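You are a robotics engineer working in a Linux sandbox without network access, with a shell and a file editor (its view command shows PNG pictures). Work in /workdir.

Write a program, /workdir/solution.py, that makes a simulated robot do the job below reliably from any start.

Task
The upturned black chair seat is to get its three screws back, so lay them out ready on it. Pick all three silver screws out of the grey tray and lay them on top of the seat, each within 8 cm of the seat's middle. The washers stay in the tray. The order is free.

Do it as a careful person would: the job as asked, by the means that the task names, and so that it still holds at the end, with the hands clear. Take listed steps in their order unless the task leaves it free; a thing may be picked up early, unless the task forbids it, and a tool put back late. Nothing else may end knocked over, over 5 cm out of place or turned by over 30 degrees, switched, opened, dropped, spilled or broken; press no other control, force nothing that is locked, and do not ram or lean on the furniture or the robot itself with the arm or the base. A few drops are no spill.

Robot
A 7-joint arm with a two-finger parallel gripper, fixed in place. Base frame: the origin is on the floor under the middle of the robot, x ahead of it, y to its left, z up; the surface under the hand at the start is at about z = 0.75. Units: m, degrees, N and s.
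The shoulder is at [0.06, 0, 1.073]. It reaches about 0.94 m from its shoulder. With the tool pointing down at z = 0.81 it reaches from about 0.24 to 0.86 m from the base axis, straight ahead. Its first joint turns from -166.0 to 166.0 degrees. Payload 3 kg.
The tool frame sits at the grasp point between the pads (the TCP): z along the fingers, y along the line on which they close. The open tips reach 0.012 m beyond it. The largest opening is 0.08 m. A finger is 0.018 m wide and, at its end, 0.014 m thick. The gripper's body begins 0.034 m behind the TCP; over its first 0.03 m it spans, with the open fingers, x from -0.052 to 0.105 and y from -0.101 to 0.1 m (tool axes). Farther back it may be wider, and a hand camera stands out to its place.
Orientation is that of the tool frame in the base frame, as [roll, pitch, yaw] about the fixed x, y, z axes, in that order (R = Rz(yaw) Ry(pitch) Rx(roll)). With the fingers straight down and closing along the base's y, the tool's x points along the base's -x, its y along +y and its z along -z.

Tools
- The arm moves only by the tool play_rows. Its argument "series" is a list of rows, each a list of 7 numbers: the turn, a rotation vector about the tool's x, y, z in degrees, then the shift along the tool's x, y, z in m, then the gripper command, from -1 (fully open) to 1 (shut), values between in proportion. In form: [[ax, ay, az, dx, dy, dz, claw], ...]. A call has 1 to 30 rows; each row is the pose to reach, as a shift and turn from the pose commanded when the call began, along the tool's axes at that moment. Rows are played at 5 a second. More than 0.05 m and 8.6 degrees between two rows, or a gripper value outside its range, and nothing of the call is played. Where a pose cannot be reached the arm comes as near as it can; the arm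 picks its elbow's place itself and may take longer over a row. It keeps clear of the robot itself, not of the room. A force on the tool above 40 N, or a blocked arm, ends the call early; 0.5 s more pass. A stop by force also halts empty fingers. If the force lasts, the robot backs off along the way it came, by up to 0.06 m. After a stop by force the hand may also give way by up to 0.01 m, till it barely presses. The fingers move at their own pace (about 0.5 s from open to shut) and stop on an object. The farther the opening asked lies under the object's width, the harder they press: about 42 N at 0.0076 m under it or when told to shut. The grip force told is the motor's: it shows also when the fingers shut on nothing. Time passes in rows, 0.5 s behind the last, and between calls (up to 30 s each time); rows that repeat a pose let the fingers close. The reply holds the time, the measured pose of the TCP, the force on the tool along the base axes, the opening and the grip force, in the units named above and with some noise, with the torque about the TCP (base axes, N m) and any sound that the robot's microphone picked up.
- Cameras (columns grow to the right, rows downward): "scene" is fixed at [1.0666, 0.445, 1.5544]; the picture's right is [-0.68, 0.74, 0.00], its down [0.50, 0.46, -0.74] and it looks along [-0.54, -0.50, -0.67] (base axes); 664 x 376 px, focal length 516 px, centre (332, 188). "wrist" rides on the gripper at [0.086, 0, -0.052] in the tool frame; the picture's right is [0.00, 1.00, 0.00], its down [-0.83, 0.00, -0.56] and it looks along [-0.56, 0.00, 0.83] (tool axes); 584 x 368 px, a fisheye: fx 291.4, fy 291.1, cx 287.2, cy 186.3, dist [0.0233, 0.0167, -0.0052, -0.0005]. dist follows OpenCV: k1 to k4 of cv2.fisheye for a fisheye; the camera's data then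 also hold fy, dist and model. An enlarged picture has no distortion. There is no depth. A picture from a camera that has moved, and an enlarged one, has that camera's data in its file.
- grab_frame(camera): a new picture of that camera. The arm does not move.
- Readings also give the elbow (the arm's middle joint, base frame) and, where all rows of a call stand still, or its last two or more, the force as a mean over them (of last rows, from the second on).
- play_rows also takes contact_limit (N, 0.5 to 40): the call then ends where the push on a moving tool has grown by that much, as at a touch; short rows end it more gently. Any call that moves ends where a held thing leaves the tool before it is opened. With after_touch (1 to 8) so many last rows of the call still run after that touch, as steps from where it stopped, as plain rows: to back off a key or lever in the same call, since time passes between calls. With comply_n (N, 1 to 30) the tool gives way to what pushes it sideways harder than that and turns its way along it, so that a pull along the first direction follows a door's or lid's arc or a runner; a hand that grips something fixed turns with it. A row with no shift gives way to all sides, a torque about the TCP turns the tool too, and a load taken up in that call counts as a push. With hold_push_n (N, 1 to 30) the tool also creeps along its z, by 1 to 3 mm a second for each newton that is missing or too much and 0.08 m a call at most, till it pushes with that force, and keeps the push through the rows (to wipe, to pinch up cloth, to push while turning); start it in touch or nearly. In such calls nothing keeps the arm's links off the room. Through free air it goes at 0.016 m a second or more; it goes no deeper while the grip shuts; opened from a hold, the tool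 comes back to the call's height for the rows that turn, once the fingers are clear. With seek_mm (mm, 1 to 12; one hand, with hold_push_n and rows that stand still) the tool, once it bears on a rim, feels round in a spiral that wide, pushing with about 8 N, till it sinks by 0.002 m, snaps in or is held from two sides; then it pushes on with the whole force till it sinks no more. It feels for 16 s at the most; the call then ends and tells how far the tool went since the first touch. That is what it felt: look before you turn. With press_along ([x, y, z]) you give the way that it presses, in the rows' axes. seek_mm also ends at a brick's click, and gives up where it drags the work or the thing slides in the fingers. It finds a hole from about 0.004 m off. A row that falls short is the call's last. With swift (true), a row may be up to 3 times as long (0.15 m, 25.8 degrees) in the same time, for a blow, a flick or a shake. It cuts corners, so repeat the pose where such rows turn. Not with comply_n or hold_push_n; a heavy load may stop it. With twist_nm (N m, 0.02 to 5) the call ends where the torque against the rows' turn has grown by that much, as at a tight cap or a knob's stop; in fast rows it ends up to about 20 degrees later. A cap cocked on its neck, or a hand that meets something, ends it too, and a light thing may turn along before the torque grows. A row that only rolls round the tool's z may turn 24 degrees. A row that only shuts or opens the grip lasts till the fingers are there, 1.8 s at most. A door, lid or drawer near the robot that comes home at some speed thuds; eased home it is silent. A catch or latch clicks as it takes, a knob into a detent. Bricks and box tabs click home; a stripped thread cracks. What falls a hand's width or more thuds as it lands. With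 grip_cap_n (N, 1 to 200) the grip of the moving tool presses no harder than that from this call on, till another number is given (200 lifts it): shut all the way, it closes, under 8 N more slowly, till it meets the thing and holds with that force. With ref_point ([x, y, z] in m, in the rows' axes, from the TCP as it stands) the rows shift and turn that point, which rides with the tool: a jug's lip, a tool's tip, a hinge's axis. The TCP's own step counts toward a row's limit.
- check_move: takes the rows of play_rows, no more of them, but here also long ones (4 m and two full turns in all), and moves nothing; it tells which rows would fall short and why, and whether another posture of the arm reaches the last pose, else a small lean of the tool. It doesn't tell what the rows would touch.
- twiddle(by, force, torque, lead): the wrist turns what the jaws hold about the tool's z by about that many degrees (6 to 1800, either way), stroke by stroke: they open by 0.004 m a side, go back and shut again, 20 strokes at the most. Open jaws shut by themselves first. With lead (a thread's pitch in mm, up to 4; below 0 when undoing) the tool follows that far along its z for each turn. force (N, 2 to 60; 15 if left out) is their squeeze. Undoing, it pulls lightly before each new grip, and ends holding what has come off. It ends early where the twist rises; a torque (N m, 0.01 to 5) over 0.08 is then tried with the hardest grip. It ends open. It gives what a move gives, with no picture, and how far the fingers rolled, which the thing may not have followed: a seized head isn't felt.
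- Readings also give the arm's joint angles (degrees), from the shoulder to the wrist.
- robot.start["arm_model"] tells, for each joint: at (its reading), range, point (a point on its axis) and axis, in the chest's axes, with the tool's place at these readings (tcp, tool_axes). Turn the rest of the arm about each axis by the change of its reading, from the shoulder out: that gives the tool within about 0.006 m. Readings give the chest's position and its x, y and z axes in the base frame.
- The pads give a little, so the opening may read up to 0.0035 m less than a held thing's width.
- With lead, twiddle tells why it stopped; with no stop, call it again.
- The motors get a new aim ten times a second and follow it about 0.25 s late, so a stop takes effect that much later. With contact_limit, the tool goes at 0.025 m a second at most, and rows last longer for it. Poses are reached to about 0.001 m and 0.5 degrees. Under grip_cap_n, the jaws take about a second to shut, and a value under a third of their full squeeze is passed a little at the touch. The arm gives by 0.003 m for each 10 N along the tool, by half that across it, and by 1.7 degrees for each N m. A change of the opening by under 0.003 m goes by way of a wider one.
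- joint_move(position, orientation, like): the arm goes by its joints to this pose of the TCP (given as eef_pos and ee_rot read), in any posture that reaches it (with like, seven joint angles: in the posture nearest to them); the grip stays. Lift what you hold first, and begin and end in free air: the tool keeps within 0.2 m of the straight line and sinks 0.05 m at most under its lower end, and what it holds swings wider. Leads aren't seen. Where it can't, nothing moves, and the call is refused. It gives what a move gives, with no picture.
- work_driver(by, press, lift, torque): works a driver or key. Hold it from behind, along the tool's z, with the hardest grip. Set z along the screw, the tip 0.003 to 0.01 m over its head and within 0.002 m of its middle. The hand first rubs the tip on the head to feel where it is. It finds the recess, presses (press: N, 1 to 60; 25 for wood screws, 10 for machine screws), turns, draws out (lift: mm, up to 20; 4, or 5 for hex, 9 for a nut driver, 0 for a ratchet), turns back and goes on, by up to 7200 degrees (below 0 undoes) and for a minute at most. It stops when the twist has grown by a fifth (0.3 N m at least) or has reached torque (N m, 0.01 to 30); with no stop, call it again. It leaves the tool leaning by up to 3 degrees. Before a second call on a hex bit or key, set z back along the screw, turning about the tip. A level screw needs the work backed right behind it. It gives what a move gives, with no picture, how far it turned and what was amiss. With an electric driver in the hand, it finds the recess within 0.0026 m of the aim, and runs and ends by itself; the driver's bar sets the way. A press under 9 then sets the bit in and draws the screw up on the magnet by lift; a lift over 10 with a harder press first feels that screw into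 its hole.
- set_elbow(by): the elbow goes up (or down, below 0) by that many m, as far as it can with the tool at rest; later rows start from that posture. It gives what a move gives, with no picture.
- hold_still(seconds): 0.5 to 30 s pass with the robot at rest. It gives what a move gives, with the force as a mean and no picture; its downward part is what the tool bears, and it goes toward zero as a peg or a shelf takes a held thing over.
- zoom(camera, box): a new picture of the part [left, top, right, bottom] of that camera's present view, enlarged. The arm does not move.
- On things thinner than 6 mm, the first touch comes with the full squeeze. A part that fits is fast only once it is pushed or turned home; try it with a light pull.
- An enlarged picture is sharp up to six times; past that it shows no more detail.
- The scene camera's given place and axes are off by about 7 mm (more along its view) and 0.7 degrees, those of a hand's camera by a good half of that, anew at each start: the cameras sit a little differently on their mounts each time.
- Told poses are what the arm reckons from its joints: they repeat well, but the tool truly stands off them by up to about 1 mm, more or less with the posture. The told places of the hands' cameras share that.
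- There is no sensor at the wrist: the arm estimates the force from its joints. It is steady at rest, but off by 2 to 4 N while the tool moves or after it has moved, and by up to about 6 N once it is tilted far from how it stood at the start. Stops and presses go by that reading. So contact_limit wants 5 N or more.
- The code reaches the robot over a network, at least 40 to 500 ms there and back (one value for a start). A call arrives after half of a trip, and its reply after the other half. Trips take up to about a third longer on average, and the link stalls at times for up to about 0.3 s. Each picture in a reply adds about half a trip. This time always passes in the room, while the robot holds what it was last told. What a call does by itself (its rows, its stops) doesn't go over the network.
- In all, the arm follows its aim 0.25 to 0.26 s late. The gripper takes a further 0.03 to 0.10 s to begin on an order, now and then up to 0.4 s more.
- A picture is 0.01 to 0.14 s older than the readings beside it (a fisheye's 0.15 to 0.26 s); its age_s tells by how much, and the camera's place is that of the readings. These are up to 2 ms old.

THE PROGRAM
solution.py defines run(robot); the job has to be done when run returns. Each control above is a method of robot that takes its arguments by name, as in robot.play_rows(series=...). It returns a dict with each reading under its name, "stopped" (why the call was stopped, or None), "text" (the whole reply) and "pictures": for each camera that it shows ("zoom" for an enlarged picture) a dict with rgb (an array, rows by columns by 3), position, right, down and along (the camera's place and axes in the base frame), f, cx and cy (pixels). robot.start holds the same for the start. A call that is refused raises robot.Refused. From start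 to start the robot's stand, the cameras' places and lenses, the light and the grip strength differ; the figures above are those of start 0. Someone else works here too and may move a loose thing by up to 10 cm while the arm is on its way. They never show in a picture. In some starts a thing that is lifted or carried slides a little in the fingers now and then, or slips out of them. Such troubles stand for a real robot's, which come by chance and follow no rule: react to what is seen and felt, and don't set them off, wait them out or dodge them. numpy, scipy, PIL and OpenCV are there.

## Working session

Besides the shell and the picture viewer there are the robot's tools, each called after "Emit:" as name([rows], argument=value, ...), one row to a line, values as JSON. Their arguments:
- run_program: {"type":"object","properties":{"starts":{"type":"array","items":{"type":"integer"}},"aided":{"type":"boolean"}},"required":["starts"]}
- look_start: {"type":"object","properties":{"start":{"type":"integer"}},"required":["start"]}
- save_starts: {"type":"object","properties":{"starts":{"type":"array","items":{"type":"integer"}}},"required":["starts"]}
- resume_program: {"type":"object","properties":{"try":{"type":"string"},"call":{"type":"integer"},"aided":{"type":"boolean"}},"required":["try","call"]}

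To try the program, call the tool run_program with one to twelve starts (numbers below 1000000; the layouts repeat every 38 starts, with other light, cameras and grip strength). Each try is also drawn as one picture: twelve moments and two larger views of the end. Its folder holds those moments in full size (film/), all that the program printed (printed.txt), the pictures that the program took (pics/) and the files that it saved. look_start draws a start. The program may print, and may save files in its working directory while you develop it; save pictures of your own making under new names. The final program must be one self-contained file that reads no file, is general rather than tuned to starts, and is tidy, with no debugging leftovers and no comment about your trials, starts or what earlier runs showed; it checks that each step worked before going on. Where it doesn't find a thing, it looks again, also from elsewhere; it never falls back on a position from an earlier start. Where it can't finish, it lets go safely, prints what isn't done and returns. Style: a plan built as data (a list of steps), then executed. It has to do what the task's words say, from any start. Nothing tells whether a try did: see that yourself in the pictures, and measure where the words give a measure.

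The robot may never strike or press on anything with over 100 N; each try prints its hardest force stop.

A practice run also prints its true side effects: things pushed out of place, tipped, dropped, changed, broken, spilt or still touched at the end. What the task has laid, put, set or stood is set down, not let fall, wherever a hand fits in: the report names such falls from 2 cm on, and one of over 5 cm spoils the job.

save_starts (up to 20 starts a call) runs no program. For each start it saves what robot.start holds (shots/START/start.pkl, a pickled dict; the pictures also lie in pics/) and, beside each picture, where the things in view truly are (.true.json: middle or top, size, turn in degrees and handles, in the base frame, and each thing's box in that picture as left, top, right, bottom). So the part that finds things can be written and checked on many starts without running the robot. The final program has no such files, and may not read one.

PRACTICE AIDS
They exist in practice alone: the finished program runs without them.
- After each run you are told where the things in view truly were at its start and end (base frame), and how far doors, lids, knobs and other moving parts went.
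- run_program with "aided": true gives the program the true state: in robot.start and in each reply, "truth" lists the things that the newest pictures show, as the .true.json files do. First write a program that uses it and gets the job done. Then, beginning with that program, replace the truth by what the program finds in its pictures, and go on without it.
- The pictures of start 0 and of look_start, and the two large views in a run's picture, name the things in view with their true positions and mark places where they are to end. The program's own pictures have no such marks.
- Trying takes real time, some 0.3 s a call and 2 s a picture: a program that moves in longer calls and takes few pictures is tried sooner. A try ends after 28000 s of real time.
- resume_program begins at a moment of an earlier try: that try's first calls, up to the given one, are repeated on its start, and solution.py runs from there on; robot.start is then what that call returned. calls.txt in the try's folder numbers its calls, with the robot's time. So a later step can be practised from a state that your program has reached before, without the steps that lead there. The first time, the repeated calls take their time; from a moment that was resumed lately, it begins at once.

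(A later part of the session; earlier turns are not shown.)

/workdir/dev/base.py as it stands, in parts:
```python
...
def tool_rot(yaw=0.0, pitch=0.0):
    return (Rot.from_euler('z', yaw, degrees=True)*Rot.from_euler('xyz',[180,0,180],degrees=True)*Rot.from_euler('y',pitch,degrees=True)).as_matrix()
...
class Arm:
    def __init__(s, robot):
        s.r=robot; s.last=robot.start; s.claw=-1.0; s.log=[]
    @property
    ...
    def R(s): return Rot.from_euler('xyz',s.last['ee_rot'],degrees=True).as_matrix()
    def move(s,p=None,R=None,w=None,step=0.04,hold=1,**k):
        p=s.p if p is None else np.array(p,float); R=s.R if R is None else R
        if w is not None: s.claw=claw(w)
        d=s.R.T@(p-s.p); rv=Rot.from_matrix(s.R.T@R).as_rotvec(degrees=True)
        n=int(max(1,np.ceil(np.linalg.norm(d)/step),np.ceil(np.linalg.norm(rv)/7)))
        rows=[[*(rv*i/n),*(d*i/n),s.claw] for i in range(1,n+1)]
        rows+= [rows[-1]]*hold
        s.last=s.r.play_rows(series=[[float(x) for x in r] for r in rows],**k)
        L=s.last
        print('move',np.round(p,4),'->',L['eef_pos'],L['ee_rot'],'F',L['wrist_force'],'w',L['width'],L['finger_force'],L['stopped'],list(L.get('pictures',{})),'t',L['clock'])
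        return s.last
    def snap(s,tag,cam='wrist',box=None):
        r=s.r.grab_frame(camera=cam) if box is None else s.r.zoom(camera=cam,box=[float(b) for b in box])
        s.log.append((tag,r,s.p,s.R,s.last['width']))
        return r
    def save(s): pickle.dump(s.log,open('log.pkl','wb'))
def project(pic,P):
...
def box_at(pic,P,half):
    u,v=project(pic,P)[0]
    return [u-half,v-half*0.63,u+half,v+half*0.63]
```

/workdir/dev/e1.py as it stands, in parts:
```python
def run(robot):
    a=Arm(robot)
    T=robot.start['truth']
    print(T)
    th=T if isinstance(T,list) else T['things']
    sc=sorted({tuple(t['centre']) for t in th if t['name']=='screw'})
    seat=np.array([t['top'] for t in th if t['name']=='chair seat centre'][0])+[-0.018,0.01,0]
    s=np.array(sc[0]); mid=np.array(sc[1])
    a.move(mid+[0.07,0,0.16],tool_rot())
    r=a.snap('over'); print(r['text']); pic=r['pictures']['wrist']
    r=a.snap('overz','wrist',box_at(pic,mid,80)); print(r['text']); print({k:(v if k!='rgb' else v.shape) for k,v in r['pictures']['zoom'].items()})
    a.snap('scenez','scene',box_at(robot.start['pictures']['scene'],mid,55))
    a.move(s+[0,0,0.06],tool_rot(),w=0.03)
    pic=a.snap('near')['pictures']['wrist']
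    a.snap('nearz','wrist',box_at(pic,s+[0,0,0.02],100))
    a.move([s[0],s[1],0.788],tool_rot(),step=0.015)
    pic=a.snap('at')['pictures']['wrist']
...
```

```bash
cd /workdir; python3 - <<'E'
s=open('dev/base.py').read()
s=s.replace("""    return [u-half,v-half*0.63,u+half,v+half*0.63]""","""    H,W=pic['rgb'].shape[:2]; hv=half*H/W
    u=np.clip(u,half,W-half); v=np.clip(v,hv,H-hv)
    return [max(0,u-half),max(0,v-hv),min(W,u+half),min(H,v+hv)]""")
open('dev/base.py','w').write(s)
s=open('dev/e1.py').read()
s=s.replace("mid+[0.07,0,0.16]","mid+[0.0,0,0.14]")
open('dev/e1.py','w').write(s)
E
cat dev/base.py dev/e1.py > solution.py
```

```text
(no output)
```

Emit:
run_program(starts=[0], aided=true)

```text
start 0: the program ran to its end; ended at 30 s after 29 calls; force stops 0; side effects: none; picture: runs/005_start0/film.png
truly, at the start (base frame, m): screw middle [0.425, 0.255, 0.775], turned -90.0 degrees; chair seat centre top [0.793, -0.083, 0.83], turned -90.0 degrees; screw middle [0.445, 0.255, 0.775], turned -90.0 degrees; screw middle [0.465, 0.245, 0.775], turned -90.0 degrees; washer middle [0.493, 0.239, 0.763], turned -50.0 degrees; screw tray middle [0.45, 0.25, 0.77], turned -90.0 degrees; washer middle [0.408, 0.246, 0.763], turned -30.0 degrees; washer middle [0.476, 0.253, 0.763], turned -70.0 degrees; chair seat middle [0.778, -0.068, 0.79], turned -90.0 degrees
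truly, at the end (base frame, m): screw middle [0.771, -0.074, 0.834], turned -91.0 degrees; chair seat centre top [0.793, -0.083, 0.83], turned -90.0 degrees; screw middle [0.445, 0.255, 0.775], turned -90.0 degrees; screw middle [0.465, 0.245, 0.775], turned -90.0 degrees; chair seat middle [0.778, -0.068, 0.79], turned -90.0 degrees
0] F [0.1, 0.6, -1.4] w 0.0109 10.8 None [] t 11.1
move [ 0.775 -0.073  0.91 ] -> [0.7757, -0.0728, 0.909] [179.9, 24.9, 179.9] F [0.6, 0.5, 1.3] w 0.0109 11.1 None [] t 15.3
move [ 0.775 -0.073  0.865] -> [0.7754, -0.0735, 0.8652] [179.8, 24.9, 179.9] F [1.3, 0.5, 0.1] w 0.0109 10.7 None [] t 17.6
move [ 0.775 -0.073  0.842] -> [0.7755, -0.0735, 0.855] [179.9, 25.2, 179.9] F [-0.1, 1.5, 1.1] w 0.0109 10.9 stopped in row 9: the force on the tool changed by as much as was asked; the commanded pose now lies on the row's line, as far along as the tool got [] t 19.9
move [ 0.7755 -0.0735  0.855 ] -> [0.7743, -0.0736, 0.8549] [179.9, 25.2, 179.9] F [0.6, 1.1, -0.5] w 0.0196 0.2 None [] t 22.1
move [ 0.7743 -0.0736  0.9349] -> [0.7745, -0.073, 0.9346] [-179.7, 0.1, -179.9] F [-1.7, 1.0, -1.3] w 0.0196 0.1 None [] t 23.8
[{'name': 'screw', 'centre': [0.771, -0.074, 0.834], 'size': [0.011, 0.011, 0.026], 'yaw': -91.0, 'tilt': 83, 'foot_top_z': [0.827, 0.842]}, {'name': 'chair seat centre', 'top': [0.793, -0.083, 0.83], 'size': [0.2, 0.26], 'yaw': -90.0}, {'name': 'screw', 'centre': [0.445, 0.255, 0.775], 'size': [0.011, 0.011, 0.026], 'yaw': -90.0, 'tilt': 0, 'foot_top_z': [0.762, 0.788]}, {'name': 'screw', 'centre': [0.465, 0.245, 0.775], 'size': [0.011, 0.011, 0.026], 'yaw': -90.0, 'tilt': 0, 'foot_top_z': [0.762, 0.788]}, {'name': 'chair seat', 'centre': [0.778, -0.068, 0.79], 'size': [0.473, 0.519, 0.08], 'yaw': -90.0, 'tilt': 0, 'foot_top_z':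 [0.75, 0.83]}, {'name': 'flat screwdriver', 'centre': [0.768, -0.342, 0.764], 'size': [0.212, 0.033, 0.028], 'yaw': 6.0, 'tilt': 0, 'foot_top_z': [0.75, 0.778], 'handles': [[0.707, -0.349, 0.764]]}]
[{'name': 'screw', 'centre': [0.771, -0.074, 0.834], 'size': [0.011, 0.011, 0.026], 'yaw': -91.0, 'tilt': 83, 'foot_top_z': [0.827, 0.842]}, {'name': 'chair seat centre', 'top': [0.793, -0.083, 0.83], 'size': [0.2, 0.26], 'yaw': -90.0}, {'name': 'screw', 'centre': [0.445, 0.255, 0.775], 'size': [0.011, 0.011, 0.026], 'yaw': -90.0, 'tilt': 0, 'foot_top_z': [0.762, 0.788]}, {'name': 'screw', 'centre': [0.465, 0.245, 0.775], 'size': [0.011, 0.011, 0.026], 'yaw': -90.0, 'tilt': 0, 'foot_top_z': [0.762, 0.788]}, {'name': 'chair seat', 'centre': [0.778, -0.068, 0.79], 'size': [0.473, 0.519, 0.08], 'yaw': -90.0, 'tilt': 0, 'foot_top_z': [0.75, 0.83]}, {'name': 'flat screwdriver', 'centre': [0.768, -0.342, 0.764], 'size': [0.212, 0.033, 0.028], 'yaw': 6.0, 'tilt': 0, 'foot_top_z': [0.75, 0.778], 'handles': [[0.707, -0.349, 0.764]]}]
```

```bash
cd /workdir; ls runs/005_start0 runs/005_start0/pics; cut -c1-300 runs/005_start0/printed.txt | head -40; cat runs/005_start0/calls.txt | cut -c1-150
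cat > dev/mont.py <<'E'
import sys,glob
from PIL import Image, ImageDraw
def mont(files,out,cols=3,w=584):
    ims=[Image.open(f).convert('RGB') for f in files]
    ims=[im.resize((w,int(im.size[1]*w/im.size[0]))) for im in ims]
    h=max(im.size[1] for im in ims); rows=(len(ims)+cols-1)//cols
    M=Image.new('RGB',(w*cols,h*rows))
    for i,(im,f) in enumerate(zip(ims,files)):
        ImageDraw.Draw(im).text((3,3),f.split('/')[-1],fill=(255,255,0)); M.paste(im,((i%cols)*w,(i//cols)*h))
    M.save(out)
if __name__=='__main__':
    mont(sys.argv[4:],sys.argv[1],int(sys.argv[2]),int(sys.argv[3]))
E
python3 dev/mont.py v/m.png 3 584 $(ls runs/005_start0/pics/*.png | tail -n +3)
```

```text
runs/005_start0:
calls.txt
film
film.png
log.pkl
pics
printed.txt
solution.py

runs/005_start0/pics:
000_scene.json
000_scene.png
000_wrist.json
000_wrist.png
002_wrist.json
002_wrist.png
003_zoom.json
003_zoom.png
004_zoom.json
004_zoom.png
006_wrist.json
006_wrist.png
007_zoom.json
007_zoom.png
010_wrist.json
010_wrist.png
011_zoom.json
011_zoom.png
013_zoom.json
013_zoom.png
015_zoom.json
015_zoom.png
018_wrist.json
018_wrist.png
019_scene.json
019_scene.png
022_wrist.json
022_wrist.png
023_zoom.json
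023_zoom.png
024_zoom.json
024_zoom.png
027_zoom.json
027_zoom.png
029_wrist.json
029_wrist.png
032_wrist.json
032_wrist.png
033_zoom.json
033_zoom.png
[{'name': 'screw', 'centre': [0.425, 0.255, 0.775], 'size': [0.011, 0.011, 0.026], 'yaw': -90.0, 'tilt': 0, 'foot_top_z': [0.762, 0.788]}, {'name': 'chair seat centre', 'top': [0.793, -0.083, 0.83], 'size': [0.2, 0.26], 'yaw': -90.0}, {'name': 'screw', 'centre': [0.445, 0.255, 0.775], 'size': [0.011
move [0.445 0.255 0.915] -> [0.4443, 0.2556, 0.9148] [-179.9, 0.0, -179.9] F [1.0, -0.8, 1.3] w 0.0801 0.1 None [] t 2.4
taken
3.43 times; it has an f, cx and cy of its own
{'position': array([0.3574, 0.2537, 0.9669]), 'right': array([-0.0018,  1.    , -0.001 ]), 'down': array([0.8275, 0.0021, 0.5615]), 'along': array([ 5.615e-01,  2.000e-04, -8.275e-01]), 'f': 1000.1, 'cx': 284.9, 'cy': 470.1, 'age_s': 0.235, 'rgb': (584, 584, 3)}
move [0.425 0.255 0.835] -> [0.425, 0.2542, 0.8353] [180.0, 0.0, 180.0] F [-2.1, 1.6, 1.0] w 0.0301 0.1 None [] t 4.2
move [0.425 0.255 0.788] -> [0.4253, 0.2556, 0.7879] [180.0, 0.0, 180.0] F [-0.1, 0.4, 1.3] w 0.0301 0.1 None [] t 6.1
move [0.4253 0.2556 0.7879] -> [0.4253, 0.2556, 0.788] [180.0, 0.0, 180.0] F [1.3, -0.3, 1.0] w 0.0109 10.8 None [] t 9.6
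clock: 9.6
eef_pos: [0.4253, 0.2556, 0.788]
ee_rot: [180.0, 0.0, 180.0]
wrist_force: [1.3, -0.3, 1.0]
mean force: [0.62, 0.18, 0.9]
torque: [0.04, 0.15, -0.02]
width: 0.0109
finger_force: 10.8
joint angles: [18.1, 19.6, 13.7, 145.9, -17.0, 15.6, 47.4]
elbow: [0.2269, 0.0751, 1.3439]
joints allow a turn about the tool's z of: [130.0, -290.0]
chest position: [-0.0002, 0.0002, 1.0729]
chest axes: [[1.0, 0.0, 0.0], [0.0, 1.0, 0.0], [0.0, 0.0, 1.0]]
move [0.4253 0.2556 0.908 ] -> [0.4247, 0.2554, 0.9078] [180.0, 0.0, 180.0] F [0.1, 0.6, -1.4] w 0.0109 10.8 None [] t 11.1
move [ 0.775 -0.073  0.91 ] -> [0.7757, -0.0728, 0.909] [179.9, 24.9, 179.9] F [0.6, 0.5, 1.3] w 0.0109 11.1 None [] t 15.3
move [ 0.775 -0.073  0.865] -> [0.7754, -0.0735, 0.8652] [179.8, 24.9, 179.9] F [1.3, 0.5, 0.1] w 0.0109 10.7 None [] t 17.6
move [ 0.775 -0.073  0.842] -> [0.7755, -0.0735, 0.855] [179.9, 25.2, 179.9] F [-0.1, 1.5, 1.1] w 0.0109 10.9 stopped in row 9: the force on the tool changed by as much as was asked; the commanded pose now lies on the row's line, as far along as the tool got [] t 19.9
move [ 0.7755 -0.0735  0.855 ] -> [0.7743, -0.0736, 0.8549] [179.9, 25.2, 179.9] F [0.6, 1.1, -0.5] w 0.0196 0.2 None [] t 22.1
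move [ 0.7743 -0.0736  0.9349] -> [0.7745, -0.073, 0.9346] [-179.7, 0.1, -179.9] F [-1.7, 1.0, -1.3] w 0.0196 0.1 None [] t 23.8
[{'name': 'screw', 'centre': [0.771, -0.074, 0.834], 'size': [0.011, 0.011, 0.026], 'yaw': -91.0, 'tilt': 83, 'foot_top_z': [0.827, 0.842]}, {'name': 'chair seat centre', 'top': [0.793, -0.083, 0.83], 'size': [0.2, 0.26], 'yaw': -90.0}, {'name': 'screw', 'centre': [0.445, 0.255, 0.775], 'size': [0.0
[{'name': 'screw', 'centre': [0.771, -0.074, 0.834], 'size': [0.011, 0.011, 0.026], 'yaw': -91.0, 'tilt': 83, 'foot_top_z': [0.827, 0.842]}, {'name': 'chair seat centre', 'top': [0.793, -0.083, 0.83], 'size': [0.2, 0.26], 'yaw': -90.0}, {'name': 'screw', 'centre': [0.445, 0.255, 0.775], 'size': [0.0
1 2.4 s play_rows
2 2.5 s grab_frame
3 2.6 s zoom
4 2.8 s zoom
5 4.2 s play_rows
6 4.3 s grab_frame
7 4.4 s zoom
8 6.1 s play_rows
9 6.2 s grab_frame
10 6.3 s zoom
11 9.6 s play_rows
12 9.6 s zoom
13 11.1 s play_rows
14 11.2 s zoom
15 15.3 s play_rows
16 15.4 s grab_frame
17 15.6 s grab_frame
18 17.6 s play_rows
19 19.9 s play_rows
20 20.0 s grab_frame
21 20.1 s zoom
22 20.3 s zoom
23 22.1 s play_rows
24 22.2 s zoom
25 23.8 s play_rows
26 23.9 s grab_frame
27 29.6 s hold_still
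28 29.6 s grab_frame
29 29.8 s zoom
```

View /workdir/v/m.png

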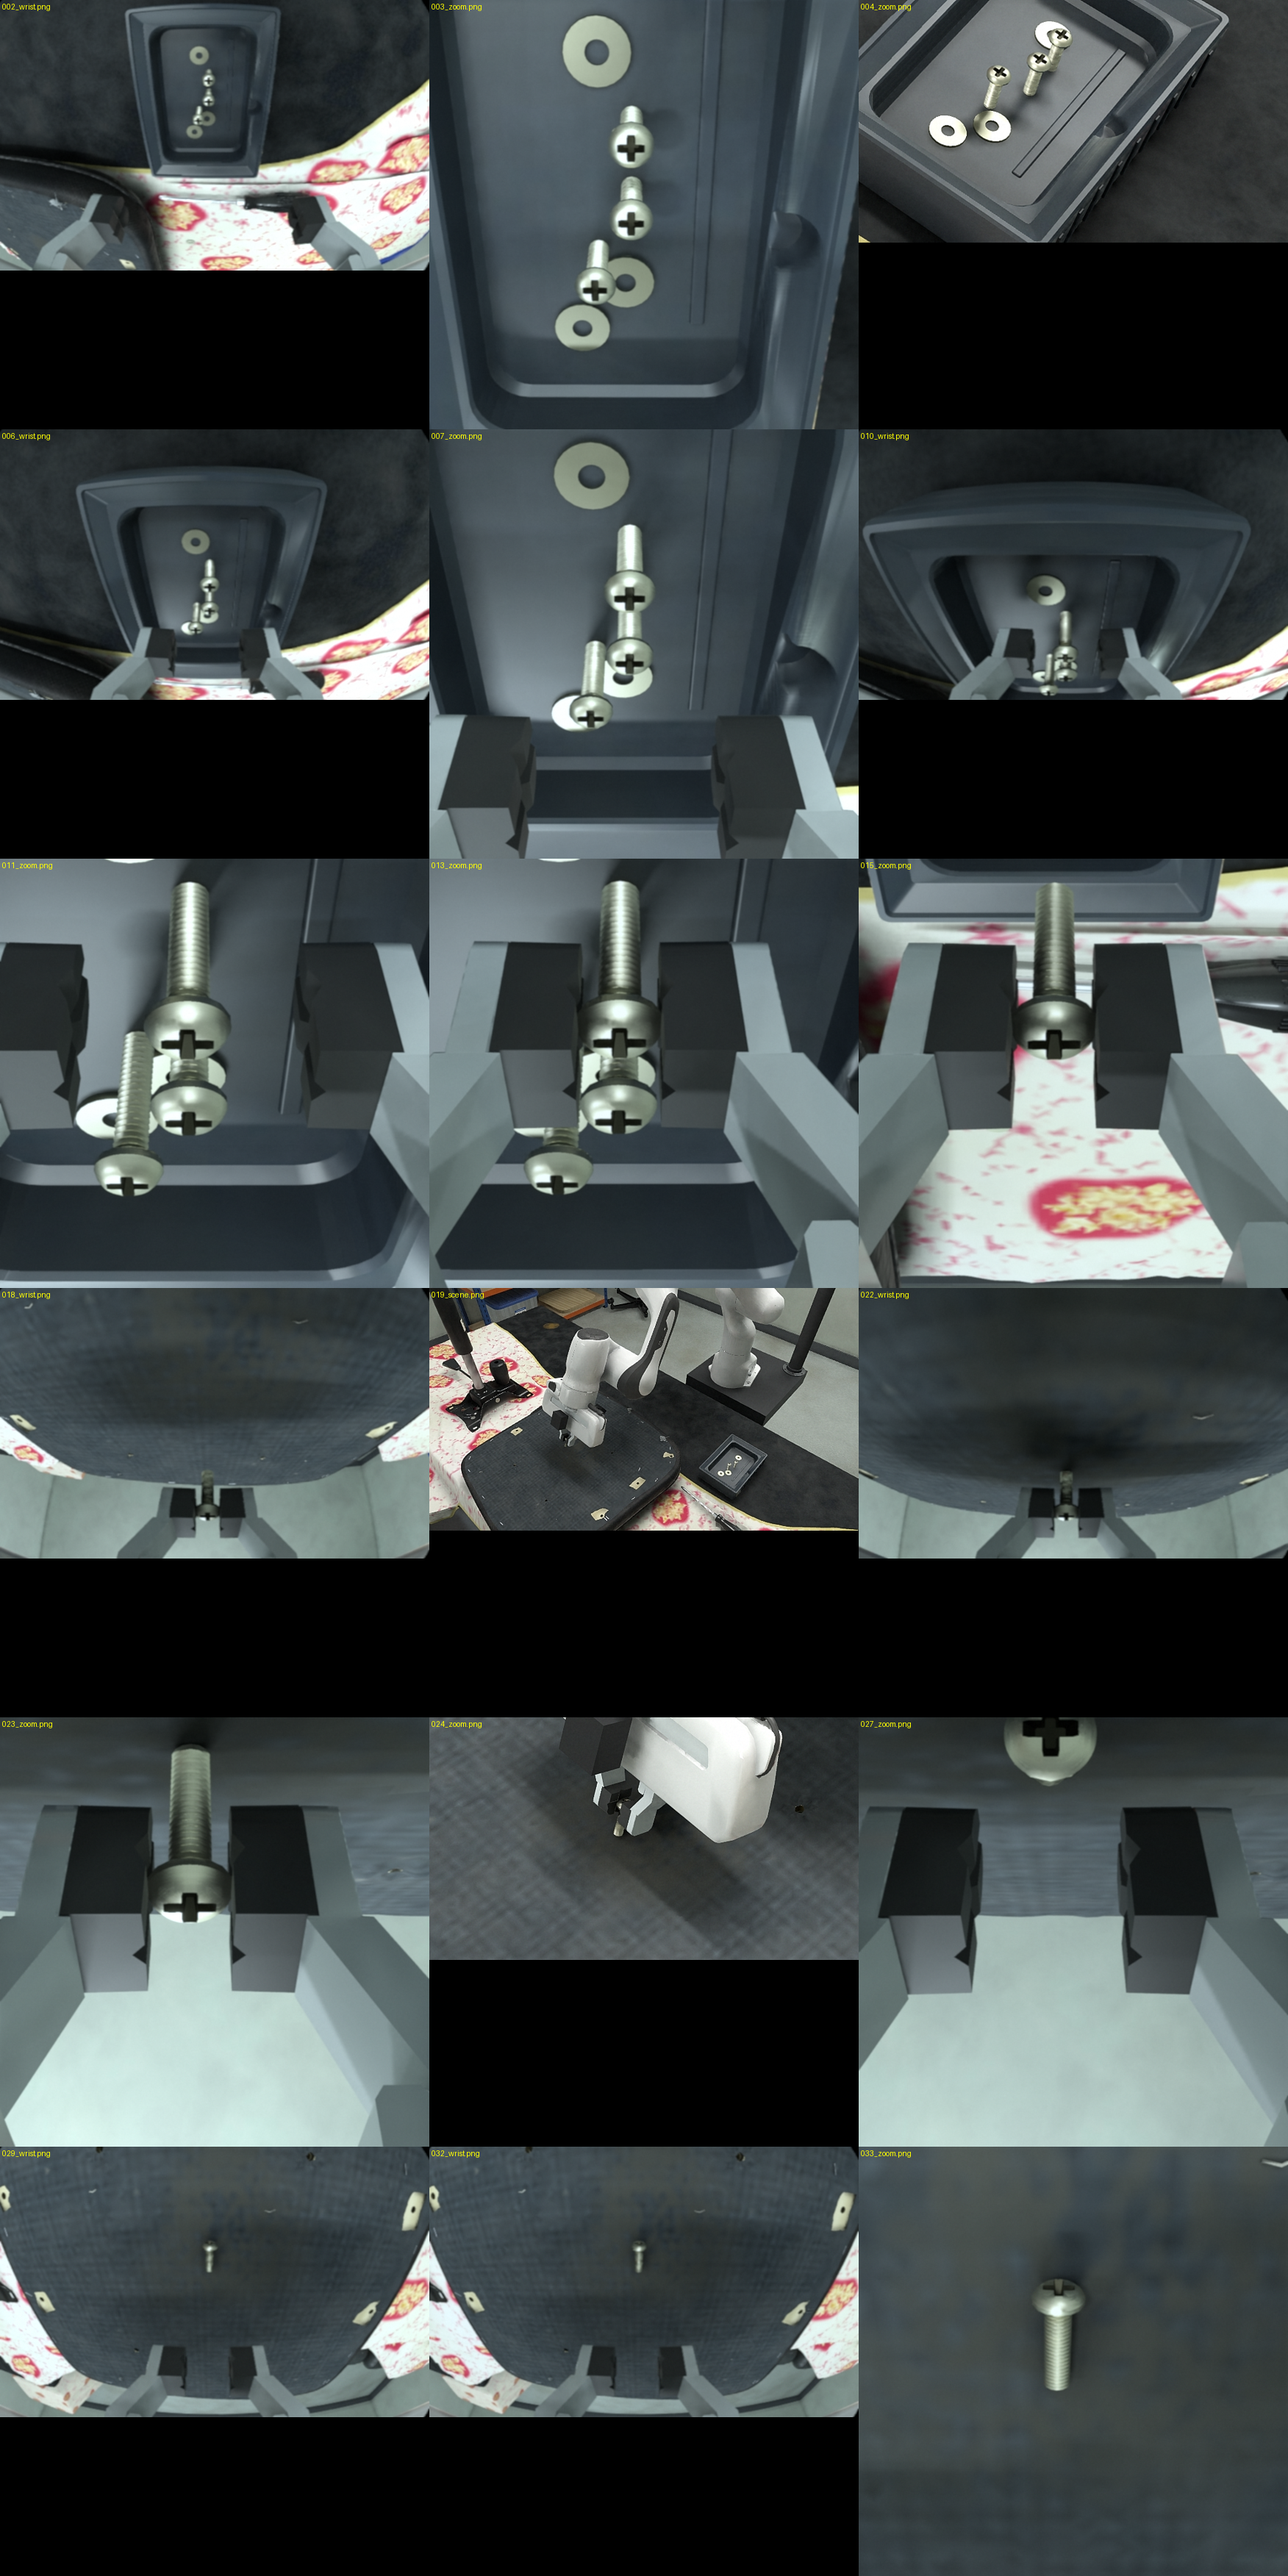

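```bash
cd /workdir; python3 - <<'E'
s=open('dev/base.py').read()
s=s.replace("""    return [u-half,v-half*0.63,u+half,v+half*0.63]""","")
s=s.replace("hv=half*H/W","hv=half")
s=s.replace("""print('move',np.round(p,4),'->',L['eef_pos'],L['ee_rot'],'F',L['wrist_force'],'w',L['width'],L['finger_force'],L['stopped'],list(L.get('pictures',{})),'t',L['clock'])""",
"""s.txt.append(str(('move',np.round(p,4),'->',L['eef_pos'],L['ee_rot'],'F',L['wrist_force'],'w',L['width'],L['finger_force'],L['stopped'],'t',L['clock'],[l for l in L['text'].split('\\n') if 'sound' in l or 'heard' in l])))""")
s=s.replace("s.log=[]","s.log=[]; s.txt=[]")
s=s.replace("def save(s): pickle.dump(s.log,open('log.pkl','wb'))","def save(s): pickle.dump(s.log,open('log.pkl','wb')); open('moves.txt','w').write('\\n'.join(s.txt))")
open('dev/base.py','w').write(s)
E
cat > dev/e2.py <<'E'
def things(r,n): return [t for t in r['truth'] if t['name']==n]
def run(robot):
    a=Arm(robot)
    try: job(a,robot)
    finally: a.save()
def job(a,robot):
    a.log.append(('start',robot.start,a.p,a.R,0.08))
    seat=np.array(things(robot.start,'chair seat centre')[0]['top'])+[-0.018,0.01,0]
    mid=np.mean([t['centre'] for t in things(robot.start,'screw')],axis=0)
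    a.move([0.5,0.05,1.15],tool_rot(0,10)); a.snap('survey')
    for yaw in (-45,45,0):
        a.move(mid+[0.03,0,0.17],tool_rot(yaw,0)); r=a.snap('cal')
    slots=[-0.03,0.0,0.03]; n=0
    for k in range(6):
        a.move(mid+[0,0,0.11],tool_rot(0,20),w=0.03)
        pic=a.snap('look')['pictures']['wrist']
        a.snap('lookz','wrist',box_at(pic,mid,130))
        r=a.snap('scene','scene')
        seat=np.array(things(r,'chair seat centre')[0]['top'])+[-0.018,0.01,0]
        todo=[t for t in things(r,'screw') if np.linalg.norm(np.array(t['centre'])-seat)>0.07]
        if not todo: break
        t=min(todo,key=lambda t:t['centre'][0]); s=np.array(t['centre'])
        a.move(s+[0,0,0.05],tool_rot())
        pic=a.snap('near')['pictures']['wrist']
        r=a.snap('nearz','wrist',box_at(pic,s,90))
        t2=min(things(r,'screw'),key=lambda t:np.linalg.norm(t['centre']-s))
        if np.linalg.norm(t2['centre']-s)>0.002: print('moved',s,t2); continue
        if t['tilt']>20: print('lying',t); break
        a.move(s+[0,0,0.012],tool_rot(),step=0.015)
        a.move(w=0,hold=6,grip_cap_n=15)
        if a.last['width']<0.004: print('missed',a.snap('miss')['truth']); a.move(a.p+[0,0,0.08],w=0.03); continue
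        L=a.move([s[0],s[1],0.89],tool_rot(),step=0.025)
        if not L['stopped']:
            a.snap('held','wrist',[207,208,367,368])
            L=a.move(seat+[-0.02,slots[n],0.06],tool_rot(0,-20),step=0.03)
        if L['stopped'] or L['width']<0.004:
            print('slip',L['text'],things(a.snap('slip','scene'),'screw')); a.snap('slipw'); a.move(a.p+[0,0,0.05],w=0.03); continue
        r=a.snap('held2','wrist',[207,208,367,368]); print('held',[(np.round(a.R.T@(t['centre']-a.p),3).tolist(),t['tilt']) for t in things(r,'screw') if np.linalg.norm(t['centre']-a.p)<0.035],L['width'])
        a.move(seat+[-0.02,slots[n],0.036],tool_rot(0,-20))
        a.move(seat+[-0.02,slots[n],0.014],tool_rot(0,-20),step=0.002,contact_limit=5)
        a.move(w=0.025,hold=4); n+=1
        a.move(a.p+[0,0,0.08],tool_rot())
        pic=a.snap('after')['pictures']['wrist']
        a.snap('afterz','wrist',box_at(pic,seat,130))
        if n==3: break
E
cat dev/base.py dev/e2.py > solution.py
```

```text
(no output)
```

Emit:
run_program(starts=[1,2,3,4,5,6,7,8], aided=true)

```text
start 1: the program ran to its end; ended at 75 s after 65 calls; force stops 0; side effects: none; picture: runs/006_start1/film.png
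truly, at the start (base frame, m): screw middle [0.425, 0.305, 0.775], turned -90.0 degrees; chair seat centre top [0.793, -0.033, 0.83], turned -90.0 degrees; screw middle [0.445, 0.305, 0.775], turned -90.0 degrees; screw middle [0.465, 0.295, 0.775], turned -90.0 degrees; chair seat middle [0.778, -0.018, 0.79], turned -90.0 degrees; flat screwdriver middle [0.768, -0.292, 0.764], turned 6.0 degrees
truly, at the end (base frame, m): screw middle [0.749, -0.054, 0.834], turned -86.0 degrees; chair seat centre top [0.793, -0.033, 0.83], turned -90.0 degrees; screw middle [0.75, -0.026, 0.834], turned -69.0 degrees; screw middle [0.75, 0.008, 0.834], turned -94.0 degrees; chair seat middle [0.778, -0.018, 0.79], turned -90.0 degrees; flat screwdriver middle [0.768, -0.292, 0.764], turned 6.0 degrees; washer middle [0.493, 0.289, 0.763], turned -50.0 degrees; washer middle [0.476, 0.303, 0.763], turned -70.0 degrees
truly, parts that move: tension knob turns from 0 (shut) to 2160 (open) degrees: 720 at the start, 720 to 720 on the way, 720 at the end; rocking housing turns from 0 (shut) to 12 (open) degrees: -0 at the start, -0 to -0 on the way, -0 at the end
held [([0.0, 0.0, 0.013], 20)] 0.0105
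held [([-0.0, 0.0, 0.013], 20)] 0.0105
held [([-0.001, -0.0, 0.012], 20)] 0.0105

start 2: the program ran to its end; ended at 77 s after 65 calls; force stops 0; side effects: none; picture: runs/006_start2/film.png
truly, at the start (base frame, m): screw middle [0.475, 0.355, 0.775], turned -90.0 degrees; chair seat centre top [0.843, 0.017, 0.83], turned -90.0 degrees; screw middle [0.495, 0.355, 0.775], turned -90.0 degrees; screw middle [0.515, 0.345, 0.775], turned -90.0 degrees; washer middle [0.458, 0.346, 0.763], turned -30.0 degrees; screw tray middle [0.5, 0.35, 0.77], turned -90.0 degrees; washer middle [0.526, 0.353, 0.763], turned -70.0 degrees; washer middle [0.543, 0.339, 0.763], turned -50.0 degrees
truly, at the end (base frame, m): screw middle [0.8, -0.003, 0.834], turned -86.0 degrees; chair seat centre top [0.843, 0.017, 0.83], turned -90.0 degrees; screw middle [0.799, 0.029, 0.834], turned -95.0 degrees; screw middle [0.799, 0.057, 0.834], turned -92.0 degrees; chair seat middle [0.828, 0.032, 0.79], turned -90.0 degrees; washer middle [0.817, 0.316, 0.751], turned -90.0 degrees; flat screwdriver middle [0.818, -0.242, 0.764], turned 6.0 degrees; washer middle [0.543, 0.339, 0.763], turned -50.0 degrees; washer middle [0.526, 0.353, 0.763], turned -70.0 degrees
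truly, parts that move: tension knob turns from 0 (shut) to 2160 (open) degrees: 720 at the start, 720 to 720 on the way, 720 at the end; rocking housing turns from 0 (shut) to 12 (open) degrees: -0 at the start, -0 to -0 on the way, -0 at the end
held [([0.0, 0.001, 0.013], 20)] 0.0106
held [([0.001, 0.001, 0.011], 20)] 0.0106
held [([0.0, 0.0, 0.013], 20)] 0.0106

start 3: the program ran to its end; ended at 97 s after 65 calls; force stops 0; side effects: none; picture: runs/006_start3/film.png
truly, at the start (base frame, m): screw middle [0.475, 0.305, 0.775], turned -90.0 degrees; chair seat centre top [0.843, -0.033, 0.83], turned -90.0 degrees; screw middle [0.495, 0.305, 0.775], turned -90.0 degrees; screw middle [0.515, 0.295, 0.775], turned -90.0 degrees; washer middle [0.458, 0.296, 0.763], turned -30.0 degrees; screw tray middle [0.5, 0.3, 0.77], turned -90.0 degrees; washer middle [0.543, 0.289, 0.763], turned -50.0 degrees
truly, at the end (base frame, m): screw middle [0.8, -0.053, 0.834], turned -86.0 degrees; chair seat centre top [0.843, -0.033, 0.83], turned -90.0 degrees; screw middle [0.8, -0.023, 0.834], turned -88.0 degrees; screw middle [0.799, 0.007, 0.834], turned -90.0 degrees; chair seat middle [0.828, -0.018, 0.79], turned -90.0 degrees; flat screwdriver middle [0.818, -0.292, 0.764], turned 6.0 degrees
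truly, parts that move: tension knob turns from 0 (shut) to 2160 (open) degrees: 720 at the start, 720 to 720 on the way, 720 at the end; rocking housing turns from 0 (shut) to 12 (open) degrees: -0 at the start, -0 to -0 on the way, -0 at the end
held [([-0.001, -0.001, 0.011], 20)] 0.0106
held [([-0.0, 0.001, 0.012], 19)] 0.0106
held [([-0.0, 0.001, 0.012], 20)] 0.0106

start 4: the program ran to its end; ended at 75 s after 65 calls; force stops 0; side effects: none; picture: runs/006_start4/film.png
truly, at the start (base frame, m): screw middle [0.425, 0.255, 0.775], turned -90.0 degrees; chair seat centre top [0.793, -0.083, 0.83], turned -90.0 degrees; screw middle [0.445, 0.255, 0.775], turned -90.0 degrees; screw middle [0.465, 0.245, 0.775], turned -90.0 degrees; washer middle [0.408, 0.246, 0.763], turned -30.0 degrees; screw tray middle [0.45, 0.25, 0.77], turned -90.0 degrees; washer middle [0.476, 0.253, 0.763], turned -70.0 degrees; washer middle [0.493, 0.239, 0.763], turned -50.0 degrees; cross-head screwdriver middle [0.616, 0.3, 0.764], turned -95.0 degrees
truly, at the end (base frame, m): screw middle [0.748, -0.103, 0.834], turned -90.0 degrees; chair seat centre top [0.793, -0.083, 0.83], turned -90.0 degrees; screw middle [0.748, -0.074, 0.834], turned -85.0 degrees; screw middle [0.749, -0.043, 0.834], turned -88.0 degrees; chair seat middle [0.778, -0.068, 0.79], turned -90.0 degrees; washer middle [0.493, 0.239, 0.763], turned -50.0 degrees; washer middle [0.476, 0.253, 0.763], turned -70.0 degrees
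held [([0.001, 0.0, 0.012], 20)] 0.0104
held [([0.001, -0.0, 0.012], 20)] 0.0104
held [([0.0, 0.0, 0.012], 20)] 0.0104

start 5: the program ran to its end; ended at 86 s after 65 calls; force stops 0; side effects: none; picture: runs/006_start5/film.png
truly, at the start (base frame, m): screw middle [0.425, 0.305, 0.775], turned -90.0 degrees; chair seat centre top [0.793, -0.033, 0.83], turned -90.0 degrees; screw middle [0.445, 0.305, 0.775], turned -90.0 degrees; screw middle [0.465, 0.295, 0.775], turned -90.0 degrees; chair seat middle [0.778, -0.018, 0.79], turned -90.0 degrees; washer middle [0.493, 0.289, 0.763], turned -50.0 degrees; screw tray middle [0.45, 0.3, 0.77], turned -90.0 degrees
truly, at the end (base frame, m): screw middle [0.749, -0.05, 0.834], turned -96.0 degrees; chair seat centre top [0.793, -0.033, 0.83], turned -90.0 degrees; screw middle [0.749, -0.024, 0.834], turned -81.0 degrees; screw middle [0.749, 0.008, 0.834], turned -92.0 degrees; chair seat middle [0.778, -0.018, 0.79], turned -90.0 degrees; washer middle [0.493, 0.289, 0.763], turned -50.0 degrees; washer middle [0.476, 0.303, 0.763], turned -70.0 degrees
truly, parts that move: tension knob turns from 0 (shut) to 2160 (open) degrees: 720 at the start, 720 to 720 on the way, 720 at the end; rocking housing turns from 0 (shut) to 12 (open) degrees: -0 at the start, -0 to -0 on the way, -0 at the end
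held [([0.0, 0.001, 0.011], 20)] 0.0106
held [([0.001, 0.0, 0.012], 21)] 0.0106
held [([0.0, 0.001, 0.012], 20)] 0.0106

start 6: the program ran to its end; ended at 74 s after 65 calls; force stops 0; side effects: none; picture: runs/006_start6/film.png
truly, at the start (base frame, m): screw middle [0.475, 0.355, 0.775], turned -90.0 degrees; chair seat centre top [0.843, 0.017, 0.83], turned -90.0 degrees; screw middle [0.495, 0.355, 0.775], turned -90.0 degrees; screw middle [0.515, 0.345, 0.775], turned -90.0 degrees; washer middle [0.458, 0.346, 0.763], turned -30.0 degrees; screw tray middle [0.5, 0.35, 0.77], turned -90.0 degrees; washer middle [0.543, 0.339, 0.763], turned -50.0 degrees; washer middle [0.526, 0.353, 0.763], turned -70.0 degrees
truly, at the end (base frame, m): screw middle [0.8, 0.001, 0.834], turned -99.0 degrees; chair seat centre top [0.843, 0.017, 0.83], turned -90.0 degrees; screw middle [0.802, 0.035, 0.834], turned -111.0 degrees; screw middle [0.8, 0.061, 0.834], turned -96.0 degrees; chair seat middle [0.828, 0.032, 0.79], turned -90.0 degrees; washer middle [0.817, 0.317, 0.751], turned -90.0 degrees; flat screwdriver middle [0.818, -0.242, 0.764], turned 6.0 degrees; washer middle [0.543, 0.339, 0.763], turned -50.0 degrees; washer middle [0.526, 0.353, 0.763], turned -70.0 degrees
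truly, parts that move: tension knob turns from 0 (shut) to 2160 (open) degrees: 720 at the start, 720 to 720 on the way, 720 at the end; rocking housing turns from 0 (shut) to 12 (open) degrees: -0 at the start, -0 to -0 on the way, -0 at the end
held [([-0.001, 0.001, 0.012], 20)] 0.0105
held [([-0.001, 0.001, 0.012], 20)] 0.0105
held [([-0.001, 0.002, 0.012], 20)] 0.0106

start 7: the program ran to its end; ended at 83 s after 65 calls; force stops 0; side effects: none; picture: runs/006_start7/film.png
truly, at the start (base frame, m): screw middle [0.475, 0.305, 0.775], turned -90.0 degrees; chair seat centre top [0.843, -0.033, 0.83], turned -90.0 degrees; screw middle [0.495, 0.305, 0.775], turned -90.0 degrees; screw middle [0.515, 0.295, 0.775], turned -90.0 degrees; chair seat middle [0.828, -0.018, 0.79], turned -90.0 degrees; washer middle [0.543, 0.289, 0.763], turned -50.0 degrees; screw tray middle [0.5, 0.3, 0.77], turned -90.0 degrees; washer middle [0.458, 0.296, 0.763], turned -30.0 degrees; washer middle [0.526, 0.303, 0.763], turned -70.0 degrees
truly, at the end (base frame, m): screw middle [0.8, -0.051, 0.834], turned -112.0 degrees; chair seat centre top [0.843, -0.033, 0.83], turned -90.0 degrees; screw middle [0.8, -0.023, 0.834], turned -90.0 degrees; screw middle [0.799, 0.005, 0.834], turned -78.0 degrees; chair seat middle [0.828, -0.018, 0.79], turned -90.0 degrees; washer middle [0.817, 0.267, 0.751], turned -90.0 degrees; flat screwdriver middle [0.818, -0.292, 0.764], turned 6.0 degrees
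truly, parts that move: tension knob turns from 0 (shut) to 2160 (open) degrees: 720 at the start, 720 to 720 on the way, 720 at the end; rocking housing turns from 0 (shut) to 12 (open) degrees: -0 at the start, -0 to -0 on the way, -0 at the end
held [([-0.0, -0.001, 0.012], 23)] 0.0104
held [([0.001, 0.0, 0.013], 20)] 0.0106
held [([0.001, 0.001, 0.012], 20)] 0.0106

start 8: the program ran to its end; ended at 79 s after 65 calls; force stops 0; side effects: none; picture: runs/006_start8/film.png
truly, at the start (base frame, m): screw middle [0.425, 0.255, 0.775], turned -90.0 degrees; chair seat centre top [0.793, -0.083, 0.83], turned -90.0 degrees; screw middle [0.445, 0.255, 0.775], turned -90.0 degrees; screw middle [0.465, 0.245, 0.775], turned -90.0 degrees; chair seat middle [0.778, -0.068, 0.79], turned -90.0 degrees; washer middle [0.493, 0.239, 0.763], turned -50.0 degrees; washer middle [0.476, 0.253, 0.763], turned -70.0 degrees; screw tray middle [0.45, 0.25, 0.77], turned -90.0 degrees; washer middle [0.408, 0.246, 0.763], turned -30.0 degrees; washer middle [0.767, 0.216, 0.751], turned -90.0 degrees
truly, at the end (base frame, m): screw middle [0.749, -0.101, 0.834], turned -93.0 degrees; chair seat centre top [0.793, -0.083, 0.83], turned -90.0 degrees; screw middle [0.749, -0.073, 0.834], turned -89.0 degrees; screw middle [0.749, -0.041, 0.834], turned -98.0 degrees; chair seat middle [0.778, -0.068, 0.79], turned -90.0 degrees; flat screwdriver middle [0.768, -0.342, 0.764], turned 6.0 degrees; washer middle [0.493, 0.239, 0.763], turned -50.0 degrees; washer middle [0.476, 0.253, 0.763], turned -70.0 degrees
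held [([0.0, 0.0, 0.012], 20)] 0.0108
held [([-0.0, 0.0, 0.011], 19)] 0.0108
held [([0.001, 0.001, 0.013], 20)] 0.0108
```

```bash
cd /workdir; cat > dev/an.py <<'E'
import pickle,sys,glob
import numpy as np, cv2
sys.path.insert(0,'/workdir/dev')
from base import *
def load(run): return pickle.load(open(f'/workdir/runs/{run}/log.pkl','rb'))
def pic_of(r): return list(r['pictures'].values())[0]
def ortho(pic,c,z,half,res):
    n=int(round(2*half/res)); g=(np.arange(n)-(n-1)/2)*res
    X,Y=np.meshgrid(c[0]+g,c[1]-g)
    uv=project(pic,np.c_[X.ravel(),Y.ravel(),np.full(X.size,z)]).reshape(n,n,2).astype(np.float32)
    return cv2.remap(pic['rgb'],uv[...,0]-0.5,uv[...,1]-0.5,cv2.INTER_CUBIC)
def gam(im,g=0.6): return (255*(im/255.)**g).astype(np.uint8)
def sv(name,im): cv2.imwrite('/workdir/v/'+name,im[...,::-1])
E
cd dev; python3 - <<'E'
from an import *
ims=[];ims2=[]
for run,c in (('006_start1',(0.778,-0.018)),('006_start3',(0.828,-0.018)),('006_start4',(0.778,-0.068))):
    L=load(run)
    r=[l for l in L if l[0]=='survey'][0][1]
    ims.append(gam(ortho(pic_of(r),c,0.83,0.3,0.0012)))
    ims2.append(gam(ortho(L[0][1]['pictures']['scene'],c,0.83,0.3,0.0012)))
sv('m.png',np.vstack([np.hstack(ims),np.hstack(ims2)]))
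for s in range(0,38,3):
    d=pickle.load(open(f'../shots/{s}/start.pkl','rb')); w=d['pictures']['wrist']
    R=Rot.from_euler('xyz',d['ee_rot'],degrees=True).as_matrix()
    print(np.round(R.T@(w['position']-d['eef_pos']),4),np.round(R.T@w['along'],3),w['f'],w['cx'],w['cy'],d['pictures']['scene']['f'])
E
```

```text
[ 0.0871 -0.0015 -0.0515] [-0.562  0.     0.827] 291.4 287.2 186.3 516.5
[ 0.0856  0.001  -0.0517] [-0.563  0.     0.826] 291.4 287.2 186.3 391.8
[ 0.0876  0.0002 -0.0522] [-0.563  0.001  0.827] 291.4 287.2 186.3 515.6
[ 0.0865  0.0014 -0.0519] [-0.561  0.     0.828] 291.4 287.2 186.3 516.5
[ 0.0851 -0.0011 -0.0517] [-0.561 -0.001  0.828] 291.4 287.2 186.3 516.5
[ 0.0859 -0.0008 -0.0517] [-0.563 -0.001  0.826] 291.4 287.2 186.3 516.5
[ 0.0872  0.0007 -0.0519] [-0.562 -0.001  0.827] 291.4 287.2 186.3 516.5
[ 0.0874 -0.0003 -0.0518] [-0.563  0.001  0.826] 291.4 287.2 186.3 516.5
[ 0.0863  0.0015 -0.0518] [-0.562  0.     0.827] 291.4 287.2 186.3 415.6
[ 0.0853 -0.0011 -0.0519] [-0.563  0.     0.826] 291.4 287.2 186.3 516.5
[ 0.086  -0.0011 -0.052 ] [-0.563 -0.     0.826] 291.4 287.2 186.3 516.5
[ 0.0863 -0.0012 -0.0519] [-0.561  0.001  0.828] 291.4 287.2 186.3 516.5
[ 0.0873  0.0008 -0.0517] [-0.561  0.001  0.828] 291.4 287.2 186.3 516.5
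```

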